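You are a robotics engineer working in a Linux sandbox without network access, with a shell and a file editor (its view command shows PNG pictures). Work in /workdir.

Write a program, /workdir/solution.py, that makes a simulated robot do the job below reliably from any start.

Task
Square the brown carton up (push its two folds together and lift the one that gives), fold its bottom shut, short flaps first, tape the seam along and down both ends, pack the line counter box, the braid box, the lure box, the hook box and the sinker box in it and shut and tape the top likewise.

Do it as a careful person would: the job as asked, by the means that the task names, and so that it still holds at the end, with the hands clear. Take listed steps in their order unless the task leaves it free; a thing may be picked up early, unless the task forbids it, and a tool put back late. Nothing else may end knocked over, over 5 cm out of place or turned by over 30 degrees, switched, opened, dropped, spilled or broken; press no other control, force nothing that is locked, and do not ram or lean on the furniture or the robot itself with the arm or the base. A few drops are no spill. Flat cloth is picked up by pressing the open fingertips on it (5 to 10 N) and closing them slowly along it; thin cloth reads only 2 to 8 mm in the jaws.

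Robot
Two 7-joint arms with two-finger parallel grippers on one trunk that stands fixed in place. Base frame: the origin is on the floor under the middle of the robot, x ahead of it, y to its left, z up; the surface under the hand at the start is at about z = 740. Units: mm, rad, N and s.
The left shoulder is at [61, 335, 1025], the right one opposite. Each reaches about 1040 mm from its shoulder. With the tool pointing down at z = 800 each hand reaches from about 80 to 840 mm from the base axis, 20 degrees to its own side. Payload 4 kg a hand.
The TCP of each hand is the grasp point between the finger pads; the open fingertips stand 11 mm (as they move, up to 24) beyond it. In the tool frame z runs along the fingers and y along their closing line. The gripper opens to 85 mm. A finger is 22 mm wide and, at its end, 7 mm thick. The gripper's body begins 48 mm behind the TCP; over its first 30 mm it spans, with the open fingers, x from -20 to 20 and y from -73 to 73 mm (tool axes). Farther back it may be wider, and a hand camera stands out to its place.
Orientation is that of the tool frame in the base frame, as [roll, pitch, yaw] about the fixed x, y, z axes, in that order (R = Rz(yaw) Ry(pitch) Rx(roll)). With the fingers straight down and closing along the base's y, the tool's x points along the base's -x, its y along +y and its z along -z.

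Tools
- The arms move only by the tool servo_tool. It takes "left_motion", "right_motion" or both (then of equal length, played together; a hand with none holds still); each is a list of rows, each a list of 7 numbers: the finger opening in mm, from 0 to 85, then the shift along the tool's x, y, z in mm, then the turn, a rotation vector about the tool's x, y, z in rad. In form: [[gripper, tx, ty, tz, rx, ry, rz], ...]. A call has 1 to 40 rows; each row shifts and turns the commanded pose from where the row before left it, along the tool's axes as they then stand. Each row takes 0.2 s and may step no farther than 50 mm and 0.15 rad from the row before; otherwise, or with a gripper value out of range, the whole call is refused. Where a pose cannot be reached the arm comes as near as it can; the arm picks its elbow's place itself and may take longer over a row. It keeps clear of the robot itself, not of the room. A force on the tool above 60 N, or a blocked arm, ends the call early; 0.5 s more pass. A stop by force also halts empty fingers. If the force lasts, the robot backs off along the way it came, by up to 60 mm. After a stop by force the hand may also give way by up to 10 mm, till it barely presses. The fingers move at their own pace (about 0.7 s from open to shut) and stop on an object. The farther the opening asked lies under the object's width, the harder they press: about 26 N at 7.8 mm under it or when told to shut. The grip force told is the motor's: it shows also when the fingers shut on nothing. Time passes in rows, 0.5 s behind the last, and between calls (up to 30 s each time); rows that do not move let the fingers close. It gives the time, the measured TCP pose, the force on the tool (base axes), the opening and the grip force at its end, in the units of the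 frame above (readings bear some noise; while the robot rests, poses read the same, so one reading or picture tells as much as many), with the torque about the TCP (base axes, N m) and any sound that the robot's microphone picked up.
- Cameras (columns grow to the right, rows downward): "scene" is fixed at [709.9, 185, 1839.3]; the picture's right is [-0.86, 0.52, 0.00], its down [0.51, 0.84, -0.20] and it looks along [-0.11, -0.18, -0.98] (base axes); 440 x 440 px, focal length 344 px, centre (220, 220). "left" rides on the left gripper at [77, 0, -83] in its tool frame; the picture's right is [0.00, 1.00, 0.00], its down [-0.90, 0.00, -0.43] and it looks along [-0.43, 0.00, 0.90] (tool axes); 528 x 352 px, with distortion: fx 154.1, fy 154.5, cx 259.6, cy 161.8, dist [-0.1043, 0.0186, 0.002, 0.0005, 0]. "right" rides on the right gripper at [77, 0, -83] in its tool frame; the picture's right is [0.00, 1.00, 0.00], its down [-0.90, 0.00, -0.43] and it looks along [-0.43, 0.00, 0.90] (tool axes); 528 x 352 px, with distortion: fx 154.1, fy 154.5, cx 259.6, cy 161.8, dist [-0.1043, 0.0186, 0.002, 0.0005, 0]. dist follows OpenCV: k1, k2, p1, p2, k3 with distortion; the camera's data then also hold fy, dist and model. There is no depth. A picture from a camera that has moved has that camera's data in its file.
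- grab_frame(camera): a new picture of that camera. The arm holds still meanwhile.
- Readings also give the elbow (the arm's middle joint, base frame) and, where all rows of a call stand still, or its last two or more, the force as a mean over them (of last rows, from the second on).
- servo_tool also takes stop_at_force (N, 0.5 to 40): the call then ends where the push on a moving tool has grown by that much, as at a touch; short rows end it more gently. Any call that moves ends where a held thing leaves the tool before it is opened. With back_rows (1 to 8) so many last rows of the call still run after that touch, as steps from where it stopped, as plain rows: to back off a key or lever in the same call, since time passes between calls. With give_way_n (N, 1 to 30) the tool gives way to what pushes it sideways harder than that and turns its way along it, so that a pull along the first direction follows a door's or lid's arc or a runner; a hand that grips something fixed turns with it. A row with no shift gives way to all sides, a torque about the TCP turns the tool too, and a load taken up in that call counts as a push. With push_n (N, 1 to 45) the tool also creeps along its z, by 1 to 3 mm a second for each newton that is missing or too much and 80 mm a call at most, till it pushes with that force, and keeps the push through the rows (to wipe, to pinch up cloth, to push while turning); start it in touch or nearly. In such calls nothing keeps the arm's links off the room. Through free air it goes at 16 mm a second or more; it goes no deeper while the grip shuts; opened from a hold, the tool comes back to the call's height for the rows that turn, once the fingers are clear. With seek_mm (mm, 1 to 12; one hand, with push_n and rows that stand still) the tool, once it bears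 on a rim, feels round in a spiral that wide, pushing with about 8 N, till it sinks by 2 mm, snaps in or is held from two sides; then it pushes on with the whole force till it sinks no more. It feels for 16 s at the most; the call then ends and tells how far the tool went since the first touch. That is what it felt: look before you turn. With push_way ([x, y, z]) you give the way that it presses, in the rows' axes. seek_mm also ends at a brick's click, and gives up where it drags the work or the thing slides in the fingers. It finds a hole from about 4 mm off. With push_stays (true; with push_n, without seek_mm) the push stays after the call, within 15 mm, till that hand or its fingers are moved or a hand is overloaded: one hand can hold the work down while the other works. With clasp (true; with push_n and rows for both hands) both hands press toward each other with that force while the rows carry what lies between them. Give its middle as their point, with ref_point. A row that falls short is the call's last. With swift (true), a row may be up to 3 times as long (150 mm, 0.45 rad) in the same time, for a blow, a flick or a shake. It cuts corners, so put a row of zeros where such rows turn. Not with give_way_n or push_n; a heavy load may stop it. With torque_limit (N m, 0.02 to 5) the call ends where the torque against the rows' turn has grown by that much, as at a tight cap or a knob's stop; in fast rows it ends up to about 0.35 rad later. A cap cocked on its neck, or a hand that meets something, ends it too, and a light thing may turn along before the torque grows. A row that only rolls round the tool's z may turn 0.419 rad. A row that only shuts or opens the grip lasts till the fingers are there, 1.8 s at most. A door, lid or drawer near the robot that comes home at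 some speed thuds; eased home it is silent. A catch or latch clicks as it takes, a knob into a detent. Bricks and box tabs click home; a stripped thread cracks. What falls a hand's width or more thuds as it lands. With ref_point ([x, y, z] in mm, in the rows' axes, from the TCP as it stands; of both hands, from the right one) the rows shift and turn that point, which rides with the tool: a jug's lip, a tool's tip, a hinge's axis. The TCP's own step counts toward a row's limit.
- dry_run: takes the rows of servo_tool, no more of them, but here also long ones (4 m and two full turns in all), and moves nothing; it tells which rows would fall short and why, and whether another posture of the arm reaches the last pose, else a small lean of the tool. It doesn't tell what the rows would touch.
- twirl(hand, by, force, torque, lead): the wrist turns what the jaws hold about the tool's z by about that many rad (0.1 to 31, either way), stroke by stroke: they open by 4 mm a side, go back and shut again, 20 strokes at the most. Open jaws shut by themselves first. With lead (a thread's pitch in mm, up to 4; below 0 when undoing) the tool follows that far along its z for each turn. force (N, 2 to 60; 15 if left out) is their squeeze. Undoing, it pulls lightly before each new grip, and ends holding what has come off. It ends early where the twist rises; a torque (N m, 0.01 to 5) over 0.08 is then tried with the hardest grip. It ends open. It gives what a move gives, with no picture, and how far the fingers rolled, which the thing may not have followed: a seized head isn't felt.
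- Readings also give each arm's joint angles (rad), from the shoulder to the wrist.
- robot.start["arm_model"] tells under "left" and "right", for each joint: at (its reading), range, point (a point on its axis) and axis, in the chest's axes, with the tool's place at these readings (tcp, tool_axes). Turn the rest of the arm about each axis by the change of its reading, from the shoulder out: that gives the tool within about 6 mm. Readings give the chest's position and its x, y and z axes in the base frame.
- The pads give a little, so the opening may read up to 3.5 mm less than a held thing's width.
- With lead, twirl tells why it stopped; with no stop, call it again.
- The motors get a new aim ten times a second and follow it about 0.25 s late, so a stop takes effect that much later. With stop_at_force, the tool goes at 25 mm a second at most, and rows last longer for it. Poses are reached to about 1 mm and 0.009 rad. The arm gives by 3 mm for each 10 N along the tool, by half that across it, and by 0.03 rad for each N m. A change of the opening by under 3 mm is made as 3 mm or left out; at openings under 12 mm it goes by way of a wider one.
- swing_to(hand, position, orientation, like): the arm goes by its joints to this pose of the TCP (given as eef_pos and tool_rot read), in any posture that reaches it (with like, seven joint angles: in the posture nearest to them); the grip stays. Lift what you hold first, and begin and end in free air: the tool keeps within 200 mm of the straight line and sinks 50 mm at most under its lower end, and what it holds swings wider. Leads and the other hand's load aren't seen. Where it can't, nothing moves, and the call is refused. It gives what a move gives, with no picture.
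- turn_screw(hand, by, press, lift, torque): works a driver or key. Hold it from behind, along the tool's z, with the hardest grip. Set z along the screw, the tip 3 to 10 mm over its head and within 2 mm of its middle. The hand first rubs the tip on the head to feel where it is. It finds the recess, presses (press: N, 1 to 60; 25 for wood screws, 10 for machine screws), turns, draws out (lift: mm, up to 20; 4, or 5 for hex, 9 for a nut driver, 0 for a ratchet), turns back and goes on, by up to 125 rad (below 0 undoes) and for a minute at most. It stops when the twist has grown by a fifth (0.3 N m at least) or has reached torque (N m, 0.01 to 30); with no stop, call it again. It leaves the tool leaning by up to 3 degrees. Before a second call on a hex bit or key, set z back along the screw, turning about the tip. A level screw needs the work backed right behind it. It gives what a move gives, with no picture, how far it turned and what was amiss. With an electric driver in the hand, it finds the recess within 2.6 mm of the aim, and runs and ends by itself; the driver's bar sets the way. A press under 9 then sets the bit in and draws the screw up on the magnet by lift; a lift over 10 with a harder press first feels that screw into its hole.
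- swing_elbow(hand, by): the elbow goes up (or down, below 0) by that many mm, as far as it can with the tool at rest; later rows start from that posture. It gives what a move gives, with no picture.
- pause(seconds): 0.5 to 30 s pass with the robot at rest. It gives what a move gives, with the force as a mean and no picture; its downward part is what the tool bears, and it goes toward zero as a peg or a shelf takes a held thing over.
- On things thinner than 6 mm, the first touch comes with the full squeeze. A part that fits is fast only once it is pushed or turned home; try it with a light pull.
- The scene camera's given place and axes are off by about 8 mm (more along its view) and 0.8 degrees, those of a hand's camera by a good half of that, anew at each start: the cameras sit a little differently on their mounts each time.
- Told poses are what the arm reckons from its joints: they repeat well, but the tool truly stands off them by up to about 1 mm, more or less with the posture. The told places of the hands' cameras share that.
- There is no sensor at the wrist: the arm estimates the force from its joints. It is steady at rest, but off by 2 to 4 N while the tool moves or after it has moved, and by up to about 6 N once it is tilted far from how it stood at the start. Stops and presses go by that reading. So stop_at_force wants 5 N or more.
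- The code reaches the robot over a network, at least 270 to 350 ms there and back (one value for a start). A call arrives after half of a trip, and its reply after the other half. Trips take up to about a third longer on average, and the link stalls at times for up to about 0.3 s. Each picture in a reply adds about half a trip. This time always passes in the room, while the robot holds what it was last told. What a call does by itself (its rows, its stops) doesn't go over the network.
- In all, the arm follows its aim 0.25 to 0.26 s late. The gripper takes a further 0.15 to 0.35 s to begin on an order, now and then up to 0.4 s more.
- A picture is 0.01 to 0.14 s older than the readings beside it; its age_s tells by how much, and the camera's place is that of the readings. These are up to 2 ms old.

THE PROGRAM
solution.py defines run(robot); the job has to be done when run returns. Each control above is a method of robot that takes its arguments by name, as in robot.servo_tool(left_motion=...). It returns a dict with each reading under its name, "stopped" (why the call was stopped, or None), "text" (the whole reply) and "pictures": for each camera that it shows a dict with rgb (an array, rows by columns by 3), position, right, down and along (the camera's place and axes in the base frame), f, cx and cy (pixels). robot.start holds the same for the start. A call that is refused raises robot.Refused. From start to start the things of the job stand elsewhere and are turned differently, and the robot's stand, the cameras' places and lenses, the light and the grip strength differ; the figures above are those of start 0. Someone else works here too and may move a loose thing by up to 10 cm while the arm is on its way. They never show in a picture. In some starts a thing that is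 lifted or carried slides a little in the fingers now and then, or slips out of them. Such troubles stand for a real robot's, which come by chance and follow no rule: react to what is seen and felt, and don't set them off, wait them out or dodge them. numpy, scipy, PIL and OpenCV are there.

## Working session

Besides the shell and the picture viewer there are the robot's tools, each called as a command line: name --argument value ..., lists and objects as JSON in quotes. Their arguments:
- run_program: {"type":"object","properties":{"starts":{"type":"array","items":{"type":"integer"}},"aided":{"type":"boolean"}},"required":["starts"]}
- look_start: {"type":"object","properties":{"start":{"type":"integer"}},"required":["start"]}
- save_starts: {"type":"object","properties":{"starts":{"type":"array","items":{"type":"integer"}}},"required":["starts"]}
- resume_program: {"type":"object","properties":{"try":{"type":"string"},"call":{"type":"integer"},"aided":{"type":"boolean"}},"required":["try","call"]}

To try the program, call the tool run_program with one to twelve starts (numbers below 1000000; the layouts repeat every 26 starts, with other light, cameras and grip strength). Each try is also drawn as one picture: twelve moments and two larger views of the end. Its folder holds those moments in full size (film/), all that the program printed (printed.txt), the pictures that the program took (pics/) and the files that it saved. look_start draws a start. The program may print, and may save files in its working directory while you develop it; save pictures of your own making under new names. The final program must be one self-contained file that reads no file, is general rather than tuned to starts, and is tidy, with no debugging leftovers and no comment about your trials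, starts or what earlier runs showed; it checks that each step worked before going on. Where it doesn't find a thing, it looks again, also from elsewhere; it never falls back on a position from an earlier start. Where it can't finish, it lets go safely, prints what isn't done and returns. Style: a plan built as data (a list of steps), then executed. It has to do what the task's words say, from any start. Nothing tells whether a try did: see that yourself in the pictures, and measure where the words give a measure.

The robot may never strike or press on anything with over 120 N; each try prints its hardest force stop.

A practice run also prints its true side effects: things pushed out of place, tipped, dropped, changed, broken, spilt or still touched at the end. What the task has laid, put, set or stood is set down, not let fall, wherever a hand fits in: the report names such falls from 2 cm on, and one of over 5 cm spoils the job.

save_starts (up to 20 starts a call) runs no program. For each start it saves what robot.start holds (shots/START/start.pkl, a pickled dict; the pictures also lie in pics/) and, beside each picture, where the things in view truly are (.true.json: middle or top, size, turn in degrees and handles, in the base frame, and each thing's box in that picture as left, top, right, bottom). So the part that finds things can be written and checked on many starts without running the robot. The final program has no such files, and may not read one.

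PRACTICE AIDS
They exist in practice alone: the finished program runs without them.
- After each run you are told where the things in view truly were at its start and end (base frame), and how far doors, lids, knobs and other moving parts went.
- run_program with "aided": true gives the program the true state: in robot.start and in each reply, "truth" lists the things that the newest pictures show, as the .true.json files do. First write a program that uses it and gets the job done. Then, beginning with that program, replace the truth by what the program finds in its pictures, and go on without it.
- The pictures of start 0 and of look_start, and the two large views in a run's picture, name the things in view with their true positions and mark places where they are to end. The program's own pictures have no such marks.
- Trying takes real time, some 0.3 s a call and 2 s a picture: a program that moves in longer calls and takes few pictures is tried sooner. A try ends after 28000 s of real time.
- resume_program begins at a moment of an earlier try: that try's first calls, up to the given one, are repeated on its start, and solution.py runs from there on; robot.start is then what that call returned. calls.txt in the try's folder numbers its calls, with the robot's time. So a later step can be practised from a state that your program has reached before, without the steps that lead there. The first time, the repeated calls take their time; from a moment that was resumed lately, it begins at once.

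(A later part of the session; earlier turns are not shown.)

```bash
cd /workdir && cat src/70_shut.py
```

```text
# ---------------------------------------------------------------- folding the flaps
# Poses are in the standing carton's frame: x along the seam to the robot's left, y towards the robot.

def on_flap(out, folded, along_flap):
    """A place on the outer face of the flap on this side, and that face's normal."""
    hinge = 112 * out + 47 * Z if abs(out[0]) > 0.5 else 77 * out + 51 * Z
    normal = cos(folded) * out + sin(folded) * Z
    return hinge + along_flap * (cos(folded) * Z - sin(folded) * out) + 2 * normal, normal


def short_finger(hand, folded, off=0):
    out, lean = SIDE[hand] * X, np.interp(folded, (0, 90, 135), (40, 25, 15))
    place, normal = on_flap(out, folded, 60)
    return hand_on(place + off * normal, normal, frame(-sin(lean) * out - cos(lean) * Z, out))


def near_flap_finger(folded, off=0):
    """The right hand bears on the flap's edge at first: a level push would slide the light carton away."""
    R = turn(Y, -25) @ turn(X, -25) @ frame(-Z, -Y)
    if folded < 60:
        return hand_at(on_flap(Y, folded, Carton.FLAP)[0] - 55 * X, R, (0, 0, tip(0) + off))
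    place, normal = on_flap(Y, folded, 64)
    return hand_on(place + off * normal - 55 * X, normal, R)


def far_flap_finger(folded, off=0, lean=0):
    place, normal = on_flap(-Y, folded, 60)
    return hand_on(place + off * normal - 10 * X, normal, turn(X, -lean) @ frame(-sin(35) * X - cos(35) * Z, X))


def on_short_flaps(off, lean):
    """The open left hand by the far wall, with a fingertip on each short flap."""
    return hand_at(vec(0, -45, 30), turn(X, -lean) @ turn(Y, 6) @ frame(-Z, -Y), (0, 0, tip(85) + off))


def bar(x, z, y):
    """The shut right hand, nearly level, with its fingers across the seam."""
    return hand_at(vec(x, y, z), frame(-cos(14) * Y - sin(14) * Z, Z), (-11, 0, 24))


def closing_works():
    return [('left', [short_finger('left', 0, 20), short_finger('left', 60), on_short_flaps(112, 10),
                      raised(far_flap_finger(0, 15, 10), 30), gun_at(-160, 0, 88) @ GUN_GRASP, gun_at(160, 0, 50) @ GUN_GRASP]),
            ('right', [short_finger('right', 0, 20), short_finger('right', 120), near_flap_finger(0, 15),
                       near_flap_finger(90), bar(40, 120, -40), bar(-60, 75, 110)])]


def farthest_fold(job, side, blocks):
    """How far a short flap can be bent into the carton before it meets these blocks."""
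    x, _, z = apply(inverse(job.carton.middle()), outline(blocks, 25)).T
    inward, down = 112 - side * x, 43 - z
    return np.min(90 + np.degrees(np.arctan2(down, inward)), where=np.hypot(inward, down) < Carton.FLAP + 3, initial=135)


def fold_short_flaps(job):
    """Bend both short flaps well past the level, so that they spring back to near it."""
    arms, carton = job.arms, job.carton
    arms.opening.update(left=0, right=0)
    W = job.see_carton()
    overbent = {hand: farthest_fold(job, SIDE[hand], job.contents()) for hand in HANDS}
    for _ in range(2 * TRIES):
        first = {'left': carton.flaps[0], 'right': carton.flaps[2]}
        if sin(carton.flaps[::2]).mean() > 0.9:
            return

        def stroke(hand):
            return [W @ short_finger(hand, folded) for folded in np.linspace(first[hand], overbent[hand], 12)]

        job.bring_both({hand: [W @ short_finger(hand, first[hand], 25)] + stroke(hand) for hand in HANDS})
        before, W = W, job.see_carton()
        if max(apart(before, W)) > 12:
            continue
        arms.move(**{hand: stroke(hand) for hand in HANDS}, speed=40)
        arms.wait(20)
        arms.move(**{hand: [W @ short_finger(hand, folded, 3) for folded in (overbent[hand] - 12, 95, 80)]
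                     + [W @ raised(short_finger(hand, 70, 3), 85)] for hand in HANDS}, speed=60)
        carton.flaps[::2] = 78
        W = job.see_carton({7: (-8, 96), 9: (-8, 96)})
    raise Trouble('the short flaps do not stay down')


def fold_long_flaps(job):
    """Fold both long flaps and keep them shut for a while, so that they stay half shut.

    The short flaps stand up a little and would bar the first long one, so the left hand holds them down meanwhile.
    """
    arms, carton = job.arms, job.carton
    W = job.see_carton()
    for _ in range(2 * TRIES):
        near, far = carton.flaps[1::2]
        if min(near, far) > 46:
            return
        lean = job.least_lean('left', lambda lean: [W @ on_short_flaps(112, lean)], (0, 4, 7, 10))
        hold = far < 20

        def near_stroke():
            return [W @ near_flap_finger(folded) for folded in np.linspace(near, 97, 12)]

        arms.opening.update(left=85, right=0)
        if hold:
            arms.travel('left', [W @ on_short_flaps(off, lean) for off in (112, 0)])
        arms.travel('right', [W @ near_flap_finger(near, 25)] + near_stroke())
        before, W = W, job.see_carton()
        if max(apart(before, W)) > 12:
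            continue
        if hold:
            gap = pose(Carton.FLAP * (sin(carton.flaps[2]) - sin(carton.flaps[0])) / 2 * X)
            arms.move(left=[W @ gap @ on_short_flaps(off, lean) for off in (70, 45)] + [W @ on_short_flaps(0, lean)],
                      speed=50, rest=1)
        arms.move(right=near_stroke(), speed=30, rest=1)
        if hold:
            arms.move(left=W @ on_short_flaps(112, lean))
        carton.flaps[:3] = 90
        W = job.see_carton({8: (-8, 92)})
        if carton.flaps[1] < 70:
            arms.move(right=raised(arms.aim['right'], 100))
            carton.flaps[1] = 30
            W = job.see_carton({8: (-8, 92)}, HANDS)
            continue
        lean = job.least_lean('left', lambda lean: [W @ raised(far_flap_finger(0, 15, lean), 30)], (0, 5, 10, 15))
        stroke = [W @ far_flap_finger(far, 12, lean)] + [W @ far_flap_finger(a, 0, lean) for a in np.linspace(far, 93, 9)]
        arms.opening['left'] = 0
        arms.travel('left', [raised(stroke[0], 40)] + stroke)
        arms.move(right=raised(arms.aim['right'], -7), speed=20)      # pins the carton to the table
        arms.move(left=stroke, speed=30)
        arms.wait(45)
        arms.move(left=[W @ far_flap_finger(a, 3, lean) for a in (80, 65, 50, 38)] + [W @ raised(far_flap_finger(38, 3, lean), 50)],
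                  right=[W @ near_flap_finger(a, 5) for a in (80, 65, 50, 38)] + [W @ near_flap_finger(38, 50)], speed=50)
        carton.flaps[:] = 87, 50, 87, 50
        W = job.see_carton({8: (-8, 92), 10: (-8, 92)})
    raise Trouble('the long flaps do not fold')


# ---------------------------------------------------------------- the tape gun

GUN_GRASP = pose((-95, -30, 5), frame(vec(sin(52), 0, -cos(52)), Z))
ROLL_GRASP = upright(0, 0, 0, -70) @ pose(42 * Y, frame(-Y, X))
HANDLE_END = vec(-178, -30, 6)


def end_pinch(G, askew=0, pitch=25):
    """The left hand round the very end of the gun's handle, pointing along it and down by the pitch."""
    return G @ pose(HANDLE_END, turn(Z, askew) @ frame(vec(cos(pitch), 0, -sin(pitch)), Z))


def shove_gun(job, plan):
    """Slide the gun on the table by the end of its handle.

    From the gun's pose, plan gives how far to swivel it about its roll and how far then to pull it.
    """
    arms = job.arms
    arms.opening['left'] = 60
    for _ in range(TRIES):
        G = job.gun.place()
        swivel, pull = plan(G)
        turned = G @ upright(0, 0, 0, swivel)
        goal = turned @ pose((-pull, 0, 0))
        pitch = job.least_lean('left', lambda pitch: [end_pinch(G, swivel, pitch), end_pinch(goal, 0, pitch)], (49, 41, 33, 25), 12)
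        arc = [end_pinch(G @ upright(0, 0, 0, a), swivel - a, pitch) for a in np.linspace(0, swivel, 5)]
        pulled = end_pinch(goal, 0, pitch)
        if job.approach('left', job.gun, [arc[0] @ pose((12, 0, -65))] + arc + [pulled, pulled @ pose((12, 0, -65))]) < 6:
            break
    else:
        raise Trouble('the tape gun does not lie still')
    arms.move(left=arc[0], speed=60)
    arms.opening['left'] = 42
    arms.move(left=arc, speed=25)
    arms.grip(left=0)
    if arms.width('left') > 15:
        arms.go(left=pulled, speed=40, rest=1)
        job.gun.put(goal)
    arms.grip(left=60)
    arms.move(left=arms.aim['left'] @ pose((12, 0, -65)), speed=60)
    job.see(job.gun, ['left'])


def draw_gun_near(job):
    """Swivel and pull the gun no farther than it takes for the left hand to reach round its handle."""
    chain = job.arms.chain['left']

    def plan(G):
        turned = (yaw_of(G) - yaw_of(job.gun_home) + 180) % 360 - 180
        least = next((a for a in range(0, 30, 2) if chain.spare_reach(end_pinch(G, a)) > 5), 30)
        ways = [(a, pull) for a in range(least, int(max(least, 21 - turned)) + 1) for pull in range(0, 200, 5)]
        return max(ways, key=lambda way: 9 * min(10, chain.spare_reach(
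            G @ upright(0, 0, 0, way[0]) @ pose((-way[1], 0, 0)) @ GUN_GRASP)) - way[0] - way[1])

    for _ in range(TRIES):
        if chain.spare_reach(job.gun.place() @ GUN_GRASP) > 3:
            return
        shove_gun(job, plan)
    if chain.spare_reach(job.gun.place() @ GUN_GRASP) < 0:
        raise Trouble('the tape gun is out of reach')


def push_gun_home(job):
    def plan(G):
        return 0, -apply(inverse(G), job.gun_home[:3, 3])[0]

    for _ in range(TRIES):
        if abs(plan(job.gun.place())[1]) < 22:
            return
        shove_gun(job, plan)
    raise Trouble('the tape gun is not back in its place')


def gun_at(x, z, pitch):
    """The gun with its roller's axle at (x, z) over the seam and its handle raised by this angle."""
    nose, back = -cos(pitch) * X - sin(pitch) * Z, cos(pitch) * Z - sin(pitch) * X
    return pose((x, 0, z), np.column_stack([nose, back, Y])) @ pose(-Gun.ROLLER)


def way_up(grasp):
    """The gun's way off the table: first nearer, for the stretched arm can hardly lift it."""
    back = -grasp[:3, 2] * (1, 1, 0) / sin(52)
    return [pose(nearer * back + height * Z) @ grasp for nearer, height in ((3, 8), (60, 22), (100, 150))]


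def lift_gun(job, hold, guard, later=()):
    """Lift the gun by this hold on its handle; False if it was not where it had been seen or the jaws did not get it."""
    arms, gun = job.arms, job.gun
    grasp = gun.place() @ hold
    arms.opening['left'] = 60
    off = job.approach('left', gun, [backed(grasp, 110), grasp, *way_up(grasp)], later)
    grasp = gun.place() @ hold
    if off > 15 or arms.chain['left'].spare_reach(grasp) < 0:
        return False
    arms.move(left=backed(grasp, 55))
    if arms.go(left=grasp, speed=60, rest=1, guard=guard):
        arms.grip(left=0)
        if abs(arms.width('left') - np.abs(hold[:3, 1]) @ (0, 22, 32)) < 3.5:
            if job.gun_rest is None:
                job.gun_rest = gun.place()
            gun.hold(arms.pose('left') @ inverse(hold))
            job.pick('left', gun)
            arms.move(left=way_up(grasp), speed=45)
            return True
        arms.grip(left=60)
    arms.move(left=backed(grasp, 110))
    return False


def take_gun(job, way):
    """Take the gun by its handle and bring it to the start of a way.  If it slides in the fingers, it is taken anew."""
    for attempt in range(2 * TRIES):
        draw_gun_near(job)
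        if lift_gun(job, GUN_GRASP, None, way):
            job.arms.travel('left', way)
            slide = job.slide('left')
            if np.abs(slide).max() < 8 if slide is not None else attempt > 0:
                return
            lay_gun_down(job)
    raise Trouble('the tape gun cannot be taken')


def proper(hold):
    return max(apart(hold, GUN_GRASP)) < 1


def lay_gun_down(job):
    arms = job.arms
    rest = job.gun_rest @ inverse(job.grasp['left'])
    arms.travel('left', [*way_up(rest)[::-1], rest])
    rest = job.gun_rest @ inverse(job.present_grasp('left'))
    arms.move(left=way_up(rest)[1::-1], speed=60)
    arms.go(left=raised(rest, -1), speed=25, rest=1, guard=12)
    job.let_go('left', 60, job.gun_rest)
    arms.move(left=backed(arms.aim['left'], 110))
    job.see(job.gun, ['left'])


def hold_from_above(job):
    """The best hold for the left hand on the handle of the fallen gun."""
    gun = job.gun
    G, up = gun.place(), turn(X, -gun.LIES[gun.attitude][0]) @ Z
    around = job.things(gun) + job.room()[1:] + gun.bulk()[1:]

    def room(hold):
        path = [backed(G @ hold, 110), G @ hold, *way_up(G @ hold)]
        free = min(distances(apply(M, hand_points(60)), around).min() for M in (path[1], backed(path[1], 40)))
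        return bool(job.arms.postures('left', path)), min(free, job.arms.chain['left'].spare_reach(*path), 3)

    return max((pose(vec(x, -30, 0) + 5 * up, frame(sin(lean) * X - cos(lean) * up, np.sign(lean) * (X + up)))
                for lean in (52, 40, 25, 10, -5, -20) for x in (-95, -115)), key=room)


def regrip_paths(job):
    """Paths on which the left hand brings the gun, the right one rolls it over and the left one takes it back."""
    arms, around = job.arms, job.obstacles()
    rolled = np.degrees(np.arctan2(*(arms.aim['left'] @ job.grasp['left'])[2, 1:3])) % 360
    down, best = way_up(job.gun_rest @ GUN_GRASP)[::-1], (-0.8, None)
    for yaw, pitch, x, y, turned in itertools.product((-70, -90, -110, -50), (-30, 0, 25), (600, 680, 520), (-50, 30, -120),
                                                      (rolled, rolled - 360)):
        G = pose((x, y, 1150), turn(Z, yaw) @ turn(Y, pitch) @ turn(X, rolled))
        rolling = [G @ ROLL_GRASP @ upright(0, 0, 0, angle) for angle in np.linspace(0, turned, 5)]
        brought, taken = G @ inverse(job.grasp['left']), rolling[-1] @ inverse(ROLL_GRASP) @ GUN_GRASP
        paths = [brought, backed(brought, 150)], [backed(rolling[0], 90), *rolling, backed(rolling[-1], 90)], [backed(taken, 150), taken, *down]
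        track = arms.chain['left'].follow([arms.aim['left'], *paths[0]], arms.joints('left'))
        mark = -1 if track is None else min(0, arms.chain['left'].ease(track[-3:], around) - 0.12)
        for hand, path in (('right', paths[1]), ('left', paths[2])):
            if mark > best[0]:
                mark += min(0, (arms.postures(hand, path, taken=around) or [(-1,)])[0][0] - 0.12)
        best = max(best, (mark, paths), key=lambda entry: entry[0])
    if best[1] is None:
        raise NoWay('the hands find no way to meet at the tape gun')
    return best[1]


def pass_gun(job, hand, path, grasp):
    """Let this hand take the gun out of the other one."""
    arms, giver, G = job.arms, OTHER[hand], path[1] @ inverse(grasp)
    arms.opening[hand] = 85
    arms.travel(hand, path)
    arms.move(**{hand: path[1]}, speed=25, rest=1, guard=15)
    arms.grip(**{hand: 0})
    if arms.width(hand) < 19:
        raise Trouble('the %s hand does not get the tape gun' % hand)
    job.let_go(giver, 85, G)
    job.gun.hold(arms.pose(hand) @ inverse(grasp))
    job.pick(hand, job.gun)
    arms.move(**{giver: backed(arms.aim[giver], 90 if giver == 'right' else 150)}, speed=25, guard=15)


def regrip_gun(job):
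    """Change any hold of the left hand on the gun for the proper grasp."""
    bringing, rolling, taking = regrip_paths(job)
    job.arms.travel('left', bringing)
    pass_gun(job, 'right', rolling, ROLL_GRASP)
    job.arms.move(right=rolling[2:-1], spin=25)
    pass_gun(job, 'left', taking, GUN_GRASP)
    job.park('right')


@contextlib.contextmanager
def minding_the_gun(job):
    """End some work where the gun slips out of the hand, and take note of its fall."""
    try:
        yield
    except Lost:
        for hand in list(job.held):
            job.let_go(hand, 60, job.under(hand, Gun.HEIGHT))
        job.gun.fallen = True


def restore_gun(job, for_use=False):
    """If the gun has fallen, pick it up as it lies and lay it back where it lay.  For use it only has to lie handy."""
    gun = job.gun
    for _ in range(2 * TRIES):
        if gun.fallen:
            job.park('right')
            job.see(gun, HANDS)
            gun.fallen = False
        if job.gun_rest is None or (np.array(apart(gun.place(), job.gun_rest)) < (20, 6)).all():
            return
        if gun.attitude == 0:
            draw_gun_near(job)
        hold = hold_from_above(job)
        if for_use and proper(hold) and (np.array(apart(gun.place(), job.gun_rest)) < (150, 20)).all():
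            return
        with minding_the_gun(job):
            gun.fallen = not lift_gun(job, hold, 15)
            if not gun.fallen:
                if not proper(hold):
                    regrip_gun(job)
                lay_gun_down(job)
    raise Trouble('the tape gun cannot be put back')


# Where the roller's axle is aimed (x, z) and the handle's pitch.  The aim lies a little inside the carton,
# and the springs of arm and grip turn that into the roller's pressure.
UP_THE_NEAR_END = [(-135, -5, 88), (-115, -5, 88), (-115, 48, 88), (-118, 62, 88), (-113, 70, 88), (-99, 69, 88),
                   (-88, 61, 88), (-70, 60, 88)]
ALONG_THE_SEAM = [(0, 59, 65), (80, 59, 40)]
TO_THE_FAR_EDGE = [(110, 60, 35), (122, 59, 33)]
OVER_THE_FAR_EDGE = [(x, 53, 31) for x in (129, 134, 140)]
DOWN_THE_FAR_END = [(125, 45, 30), (113, 42, 30), (113, 0, 30), (115, 0, 40)]
CUTTING = [(115, 0, pitch) for pitch in (47, 52, 56, 60)]
AWAY = [(140, 0, 56), (170, 40, 56)]


def hold_flaps(job):
    """Press the long flaps down with the right hand, its fingertips just past the far flap's edge."""
    arms, carton = job.arms, job.carton
    arms.opening['right'] = 0
    for _ in range(TRIES):
        W = job.see_carton({8: (30, 92), 10: (30, 92)}, ['left'])
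        y = max(on_flap(-Y, carton.flaps[3], Carton.FLAP)[0][1] - 6, -27)
        above, pressing = W @ bar(40, 75 + Carton.FLAP * cos(min(carton.flaps[1::2])), y), W @ bar(40, 44, y)
        arms.travel('right', [above, pressing, W @ bar(40, 75, 110), W @ bar(-60, 75, 110), W @ bar(-60, 45, -2)],
                    others=[W @ gun_at(x, z, 88) @ GUN_GRASP for x, z in ((-165, 30), (-115, -5), (-70, 60))])
        arms.move(right=pressing, speed=40, rest=1)
        carton.flaps[:] = 88
        W = job.see_carton({10: (30, 92)})
        if carton.flaps[3] > 80:
            return W
        arms.move(right=above, speed=60)
    raise Trouble('the flaps cannot be held shut')


def run_tape(job):
    """With the gun in hand, lay one strip up the near end, along the seam and down the far end, and cut it."""
    arms, W = job.arms, job.see_carton()

    def roll(stations, speed=30):
        arms.move(left=[W @ gun_at(*station) @ GUN_GRASP for station in stations], speed=speed, rest=1)

    def roll_until(stations, done):
        for station in stations:
            roll([station])
            if done():
                return

    roll(UP_THE_NEAR_END)
    arms.move(right=[raised(arms.aim['right'], 25), W @ bar(40, 75, 110)])
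    roll(ALONG_THE_SEAM, 45)
    arms.move(right=[W @ bar(-60, 75, 110), W @ bar(-60, 70, -2)])
    arms.move(right=W @ bar(-60, 44, -2), speed=20, rest=1)
    W, on_top = job.see_carton(), arms.force('left')[2]
    roll(TO_THE_FAR_EDGE)
    roll_until(OVER_THE_FAR_EDGE, lambda: arms.force('left')[2] < on_top - 3)
    roll(DOWN_THE_FAR_END)
    roll_until(CUTTING, lambda: arms.heard('snap'))
    roll(AWAY, 60)


def tape_shows(view, W, strip, beside):
    """How much the colour along a strip on the carton differs from that on both sides of it."""
    colours = [np.log(np.median(sample(view.rgb, view.pixels(apply(W, strip + k * beside))), axis=0) + 10)
               for k in (0, -1, 1)]
    return min(np.linalg.norm(colours[0] - other) for other in colours[1:])


def taped(job):
    """Whether tape is seen down both ends and along the seam."""
    W = job.carton.middle()
    for hand in HANDS:
        eyes = [vec(SIDE[hand] * (300 - k / 2), 30 + k, 190 + k / 2) for k in (0, 40, 80, 120)]
        job.arms.travel(hand, [job.arms.roomy(hand, [W @ camera_at(eye, vec(SIDE[hand] * 100, 0, 20)) for eye in eyes])])
    W, marks = job.see_carton(), []
    for hand, view in zip(HANDS, job.take(*HANDS)):
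        down = np.array([(SIDE[hand] * 114, y, z) for y in range(-12, 13, 4) for z in range(12, 26, 3)])
        top = np.array([(SIDE[hand] * x, y, 54) for y in (-15, -10, 10, 15) for x in range(10, 80, 8)])
        marks += [tape_shows(view, W, strip, 48 * Y) for strip in (down, top)]
    return min(marks) > 0.05


def tape_seam(job):
    arms, strips = job.arms, 0
    for _ in range(2 * TRIES):
        restore_gun(job, for_use=True)
        W = hold_flaps(job)
        way = [W @ gun_at(*station) @ GUN_GRASP
               for station in [(-165, 30, 88)] + UP_THE_NEAR_END + ALONG_THE_SEAM + DOWN_THE_FAR_END + CUTTING + AWAY]
        with minding_the_gun(job):
            take_gun(job, way)
            strips += 1
            run_tape(job)
            lay_gun_down(job)
        arms.move(right=[raised(arms.aim['right'], 30), W @ bar(0, 130, 100)])
        if strips:
            restore_gun(job)
            if taped(job):
                return
            job.park('right')
        if strips == TRIES:
            break
    raise Trouble('the tape does not show all along')


# ---------------------------------------------------------------- turning the carton over

def clasp(hand, rolled, off, lifted):
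    """The open hand with its fingertips at an end wall, while the carton is rolled about its seam."""
    end, pitch = SIDE[hand] * X, 30 - rolled * 65 / 180
    return raised(pose(rotation=turn(X, rolled)) @ hand_on((114 + off) * end, end, frame(-cos(pitch) * end - sin(pitch) * Z, -Z), 85), lifted)


def clasping_works(rolled):
    """With the carton turned a little to the left, as folding its long flaps tends to leave it."""
    return [(hand, [upright(0, 0, 0, 5 * (rolled == 0)) @ clasp(hand, rolled, *place) for place in ((40, 15), (0, 85))])
            for hand in HANDS]


def turn_over(job):
    """Clasp the carton by its ends, roll it half a turn and set it down on its taped bottom."""
    arms, carton = job.arms, job.carton
    if carton.state[2] < ON_LEGS - 30:
        return
    packing = [('left', [pose((x, 15, 180), turn(X, 7) @ DOWN) for x in (-26, 40)]),
               ('right', [pose((-48, -20, 180), turn(X, -16) @ DOWN)])]
    goal = job.best_spot(ON_BOTTOM + 1, packing + closing_works() + clasping_works(180), 40)
    arms.opening.update(left=85, right=85)
    W = carton.middle()
    for _ in range(TRIES):
        W = upright(*W[:3, 3], yaw_of(W))
        high = raised(goal, W[2, 3] - goal[2, 3])

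        def roll(hand, nearer):
            return [between(W, high, a / 180) @ pose(nearer * sin(a) * Y) @ clasp(hand, a, -4, 85) for a in range(0, 181, 15)]

        nearer = max(job.least_lean(hand, lambda nearer: roll(hand, nearer), (0, 25, 50, 75), 15) for hand in HANDS)
        ways = {hand: roll(hand, nearer) + [goal @ clasp(hand, 180, -4, 20)] for hand in HANDS}
        job.bring_both({hand: [W @ clasp(hand, 0, 40, 15), W @ clasp(hand, 0, 0, 0)] + ways[hand] for hand in HANDS})
        before, W = W, job.see_carton()
        if max(apart(before, W)) < 8:
            break
    arms.move(**{hand: W @ clasp(hand, 0, 8, 0) for hand in HANDS}, speed=80)
    arms.move(**{hand: W @ clasp(hand, 0, -4, 0) for hand in HANDS}, speed=15, rest=1)
    arms.move(**{hand: W @ clasp(hand, 0, -4, 40) for hand in HANDS}, speed=60)
    arms.move(**ways, speed=80, spin=28)
    arms.move(**{hand: goal @ clasp(hand, 180, -4, 0) for hand in HANDS}, speed=25, rest=2)
    arms.move(**{hand: [goal @ clasp(hand, 180, 15, 0), goal @ clasp(hand, 180, 40, 70)] for hand in HANDS}, speed=80)
    carton.put(raised(goal, -1))
    carton.state[6:] = [180 - carton.angle] + [0] * 4 + [90] * 4
    job.see_carton(hands=HANDS)
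```

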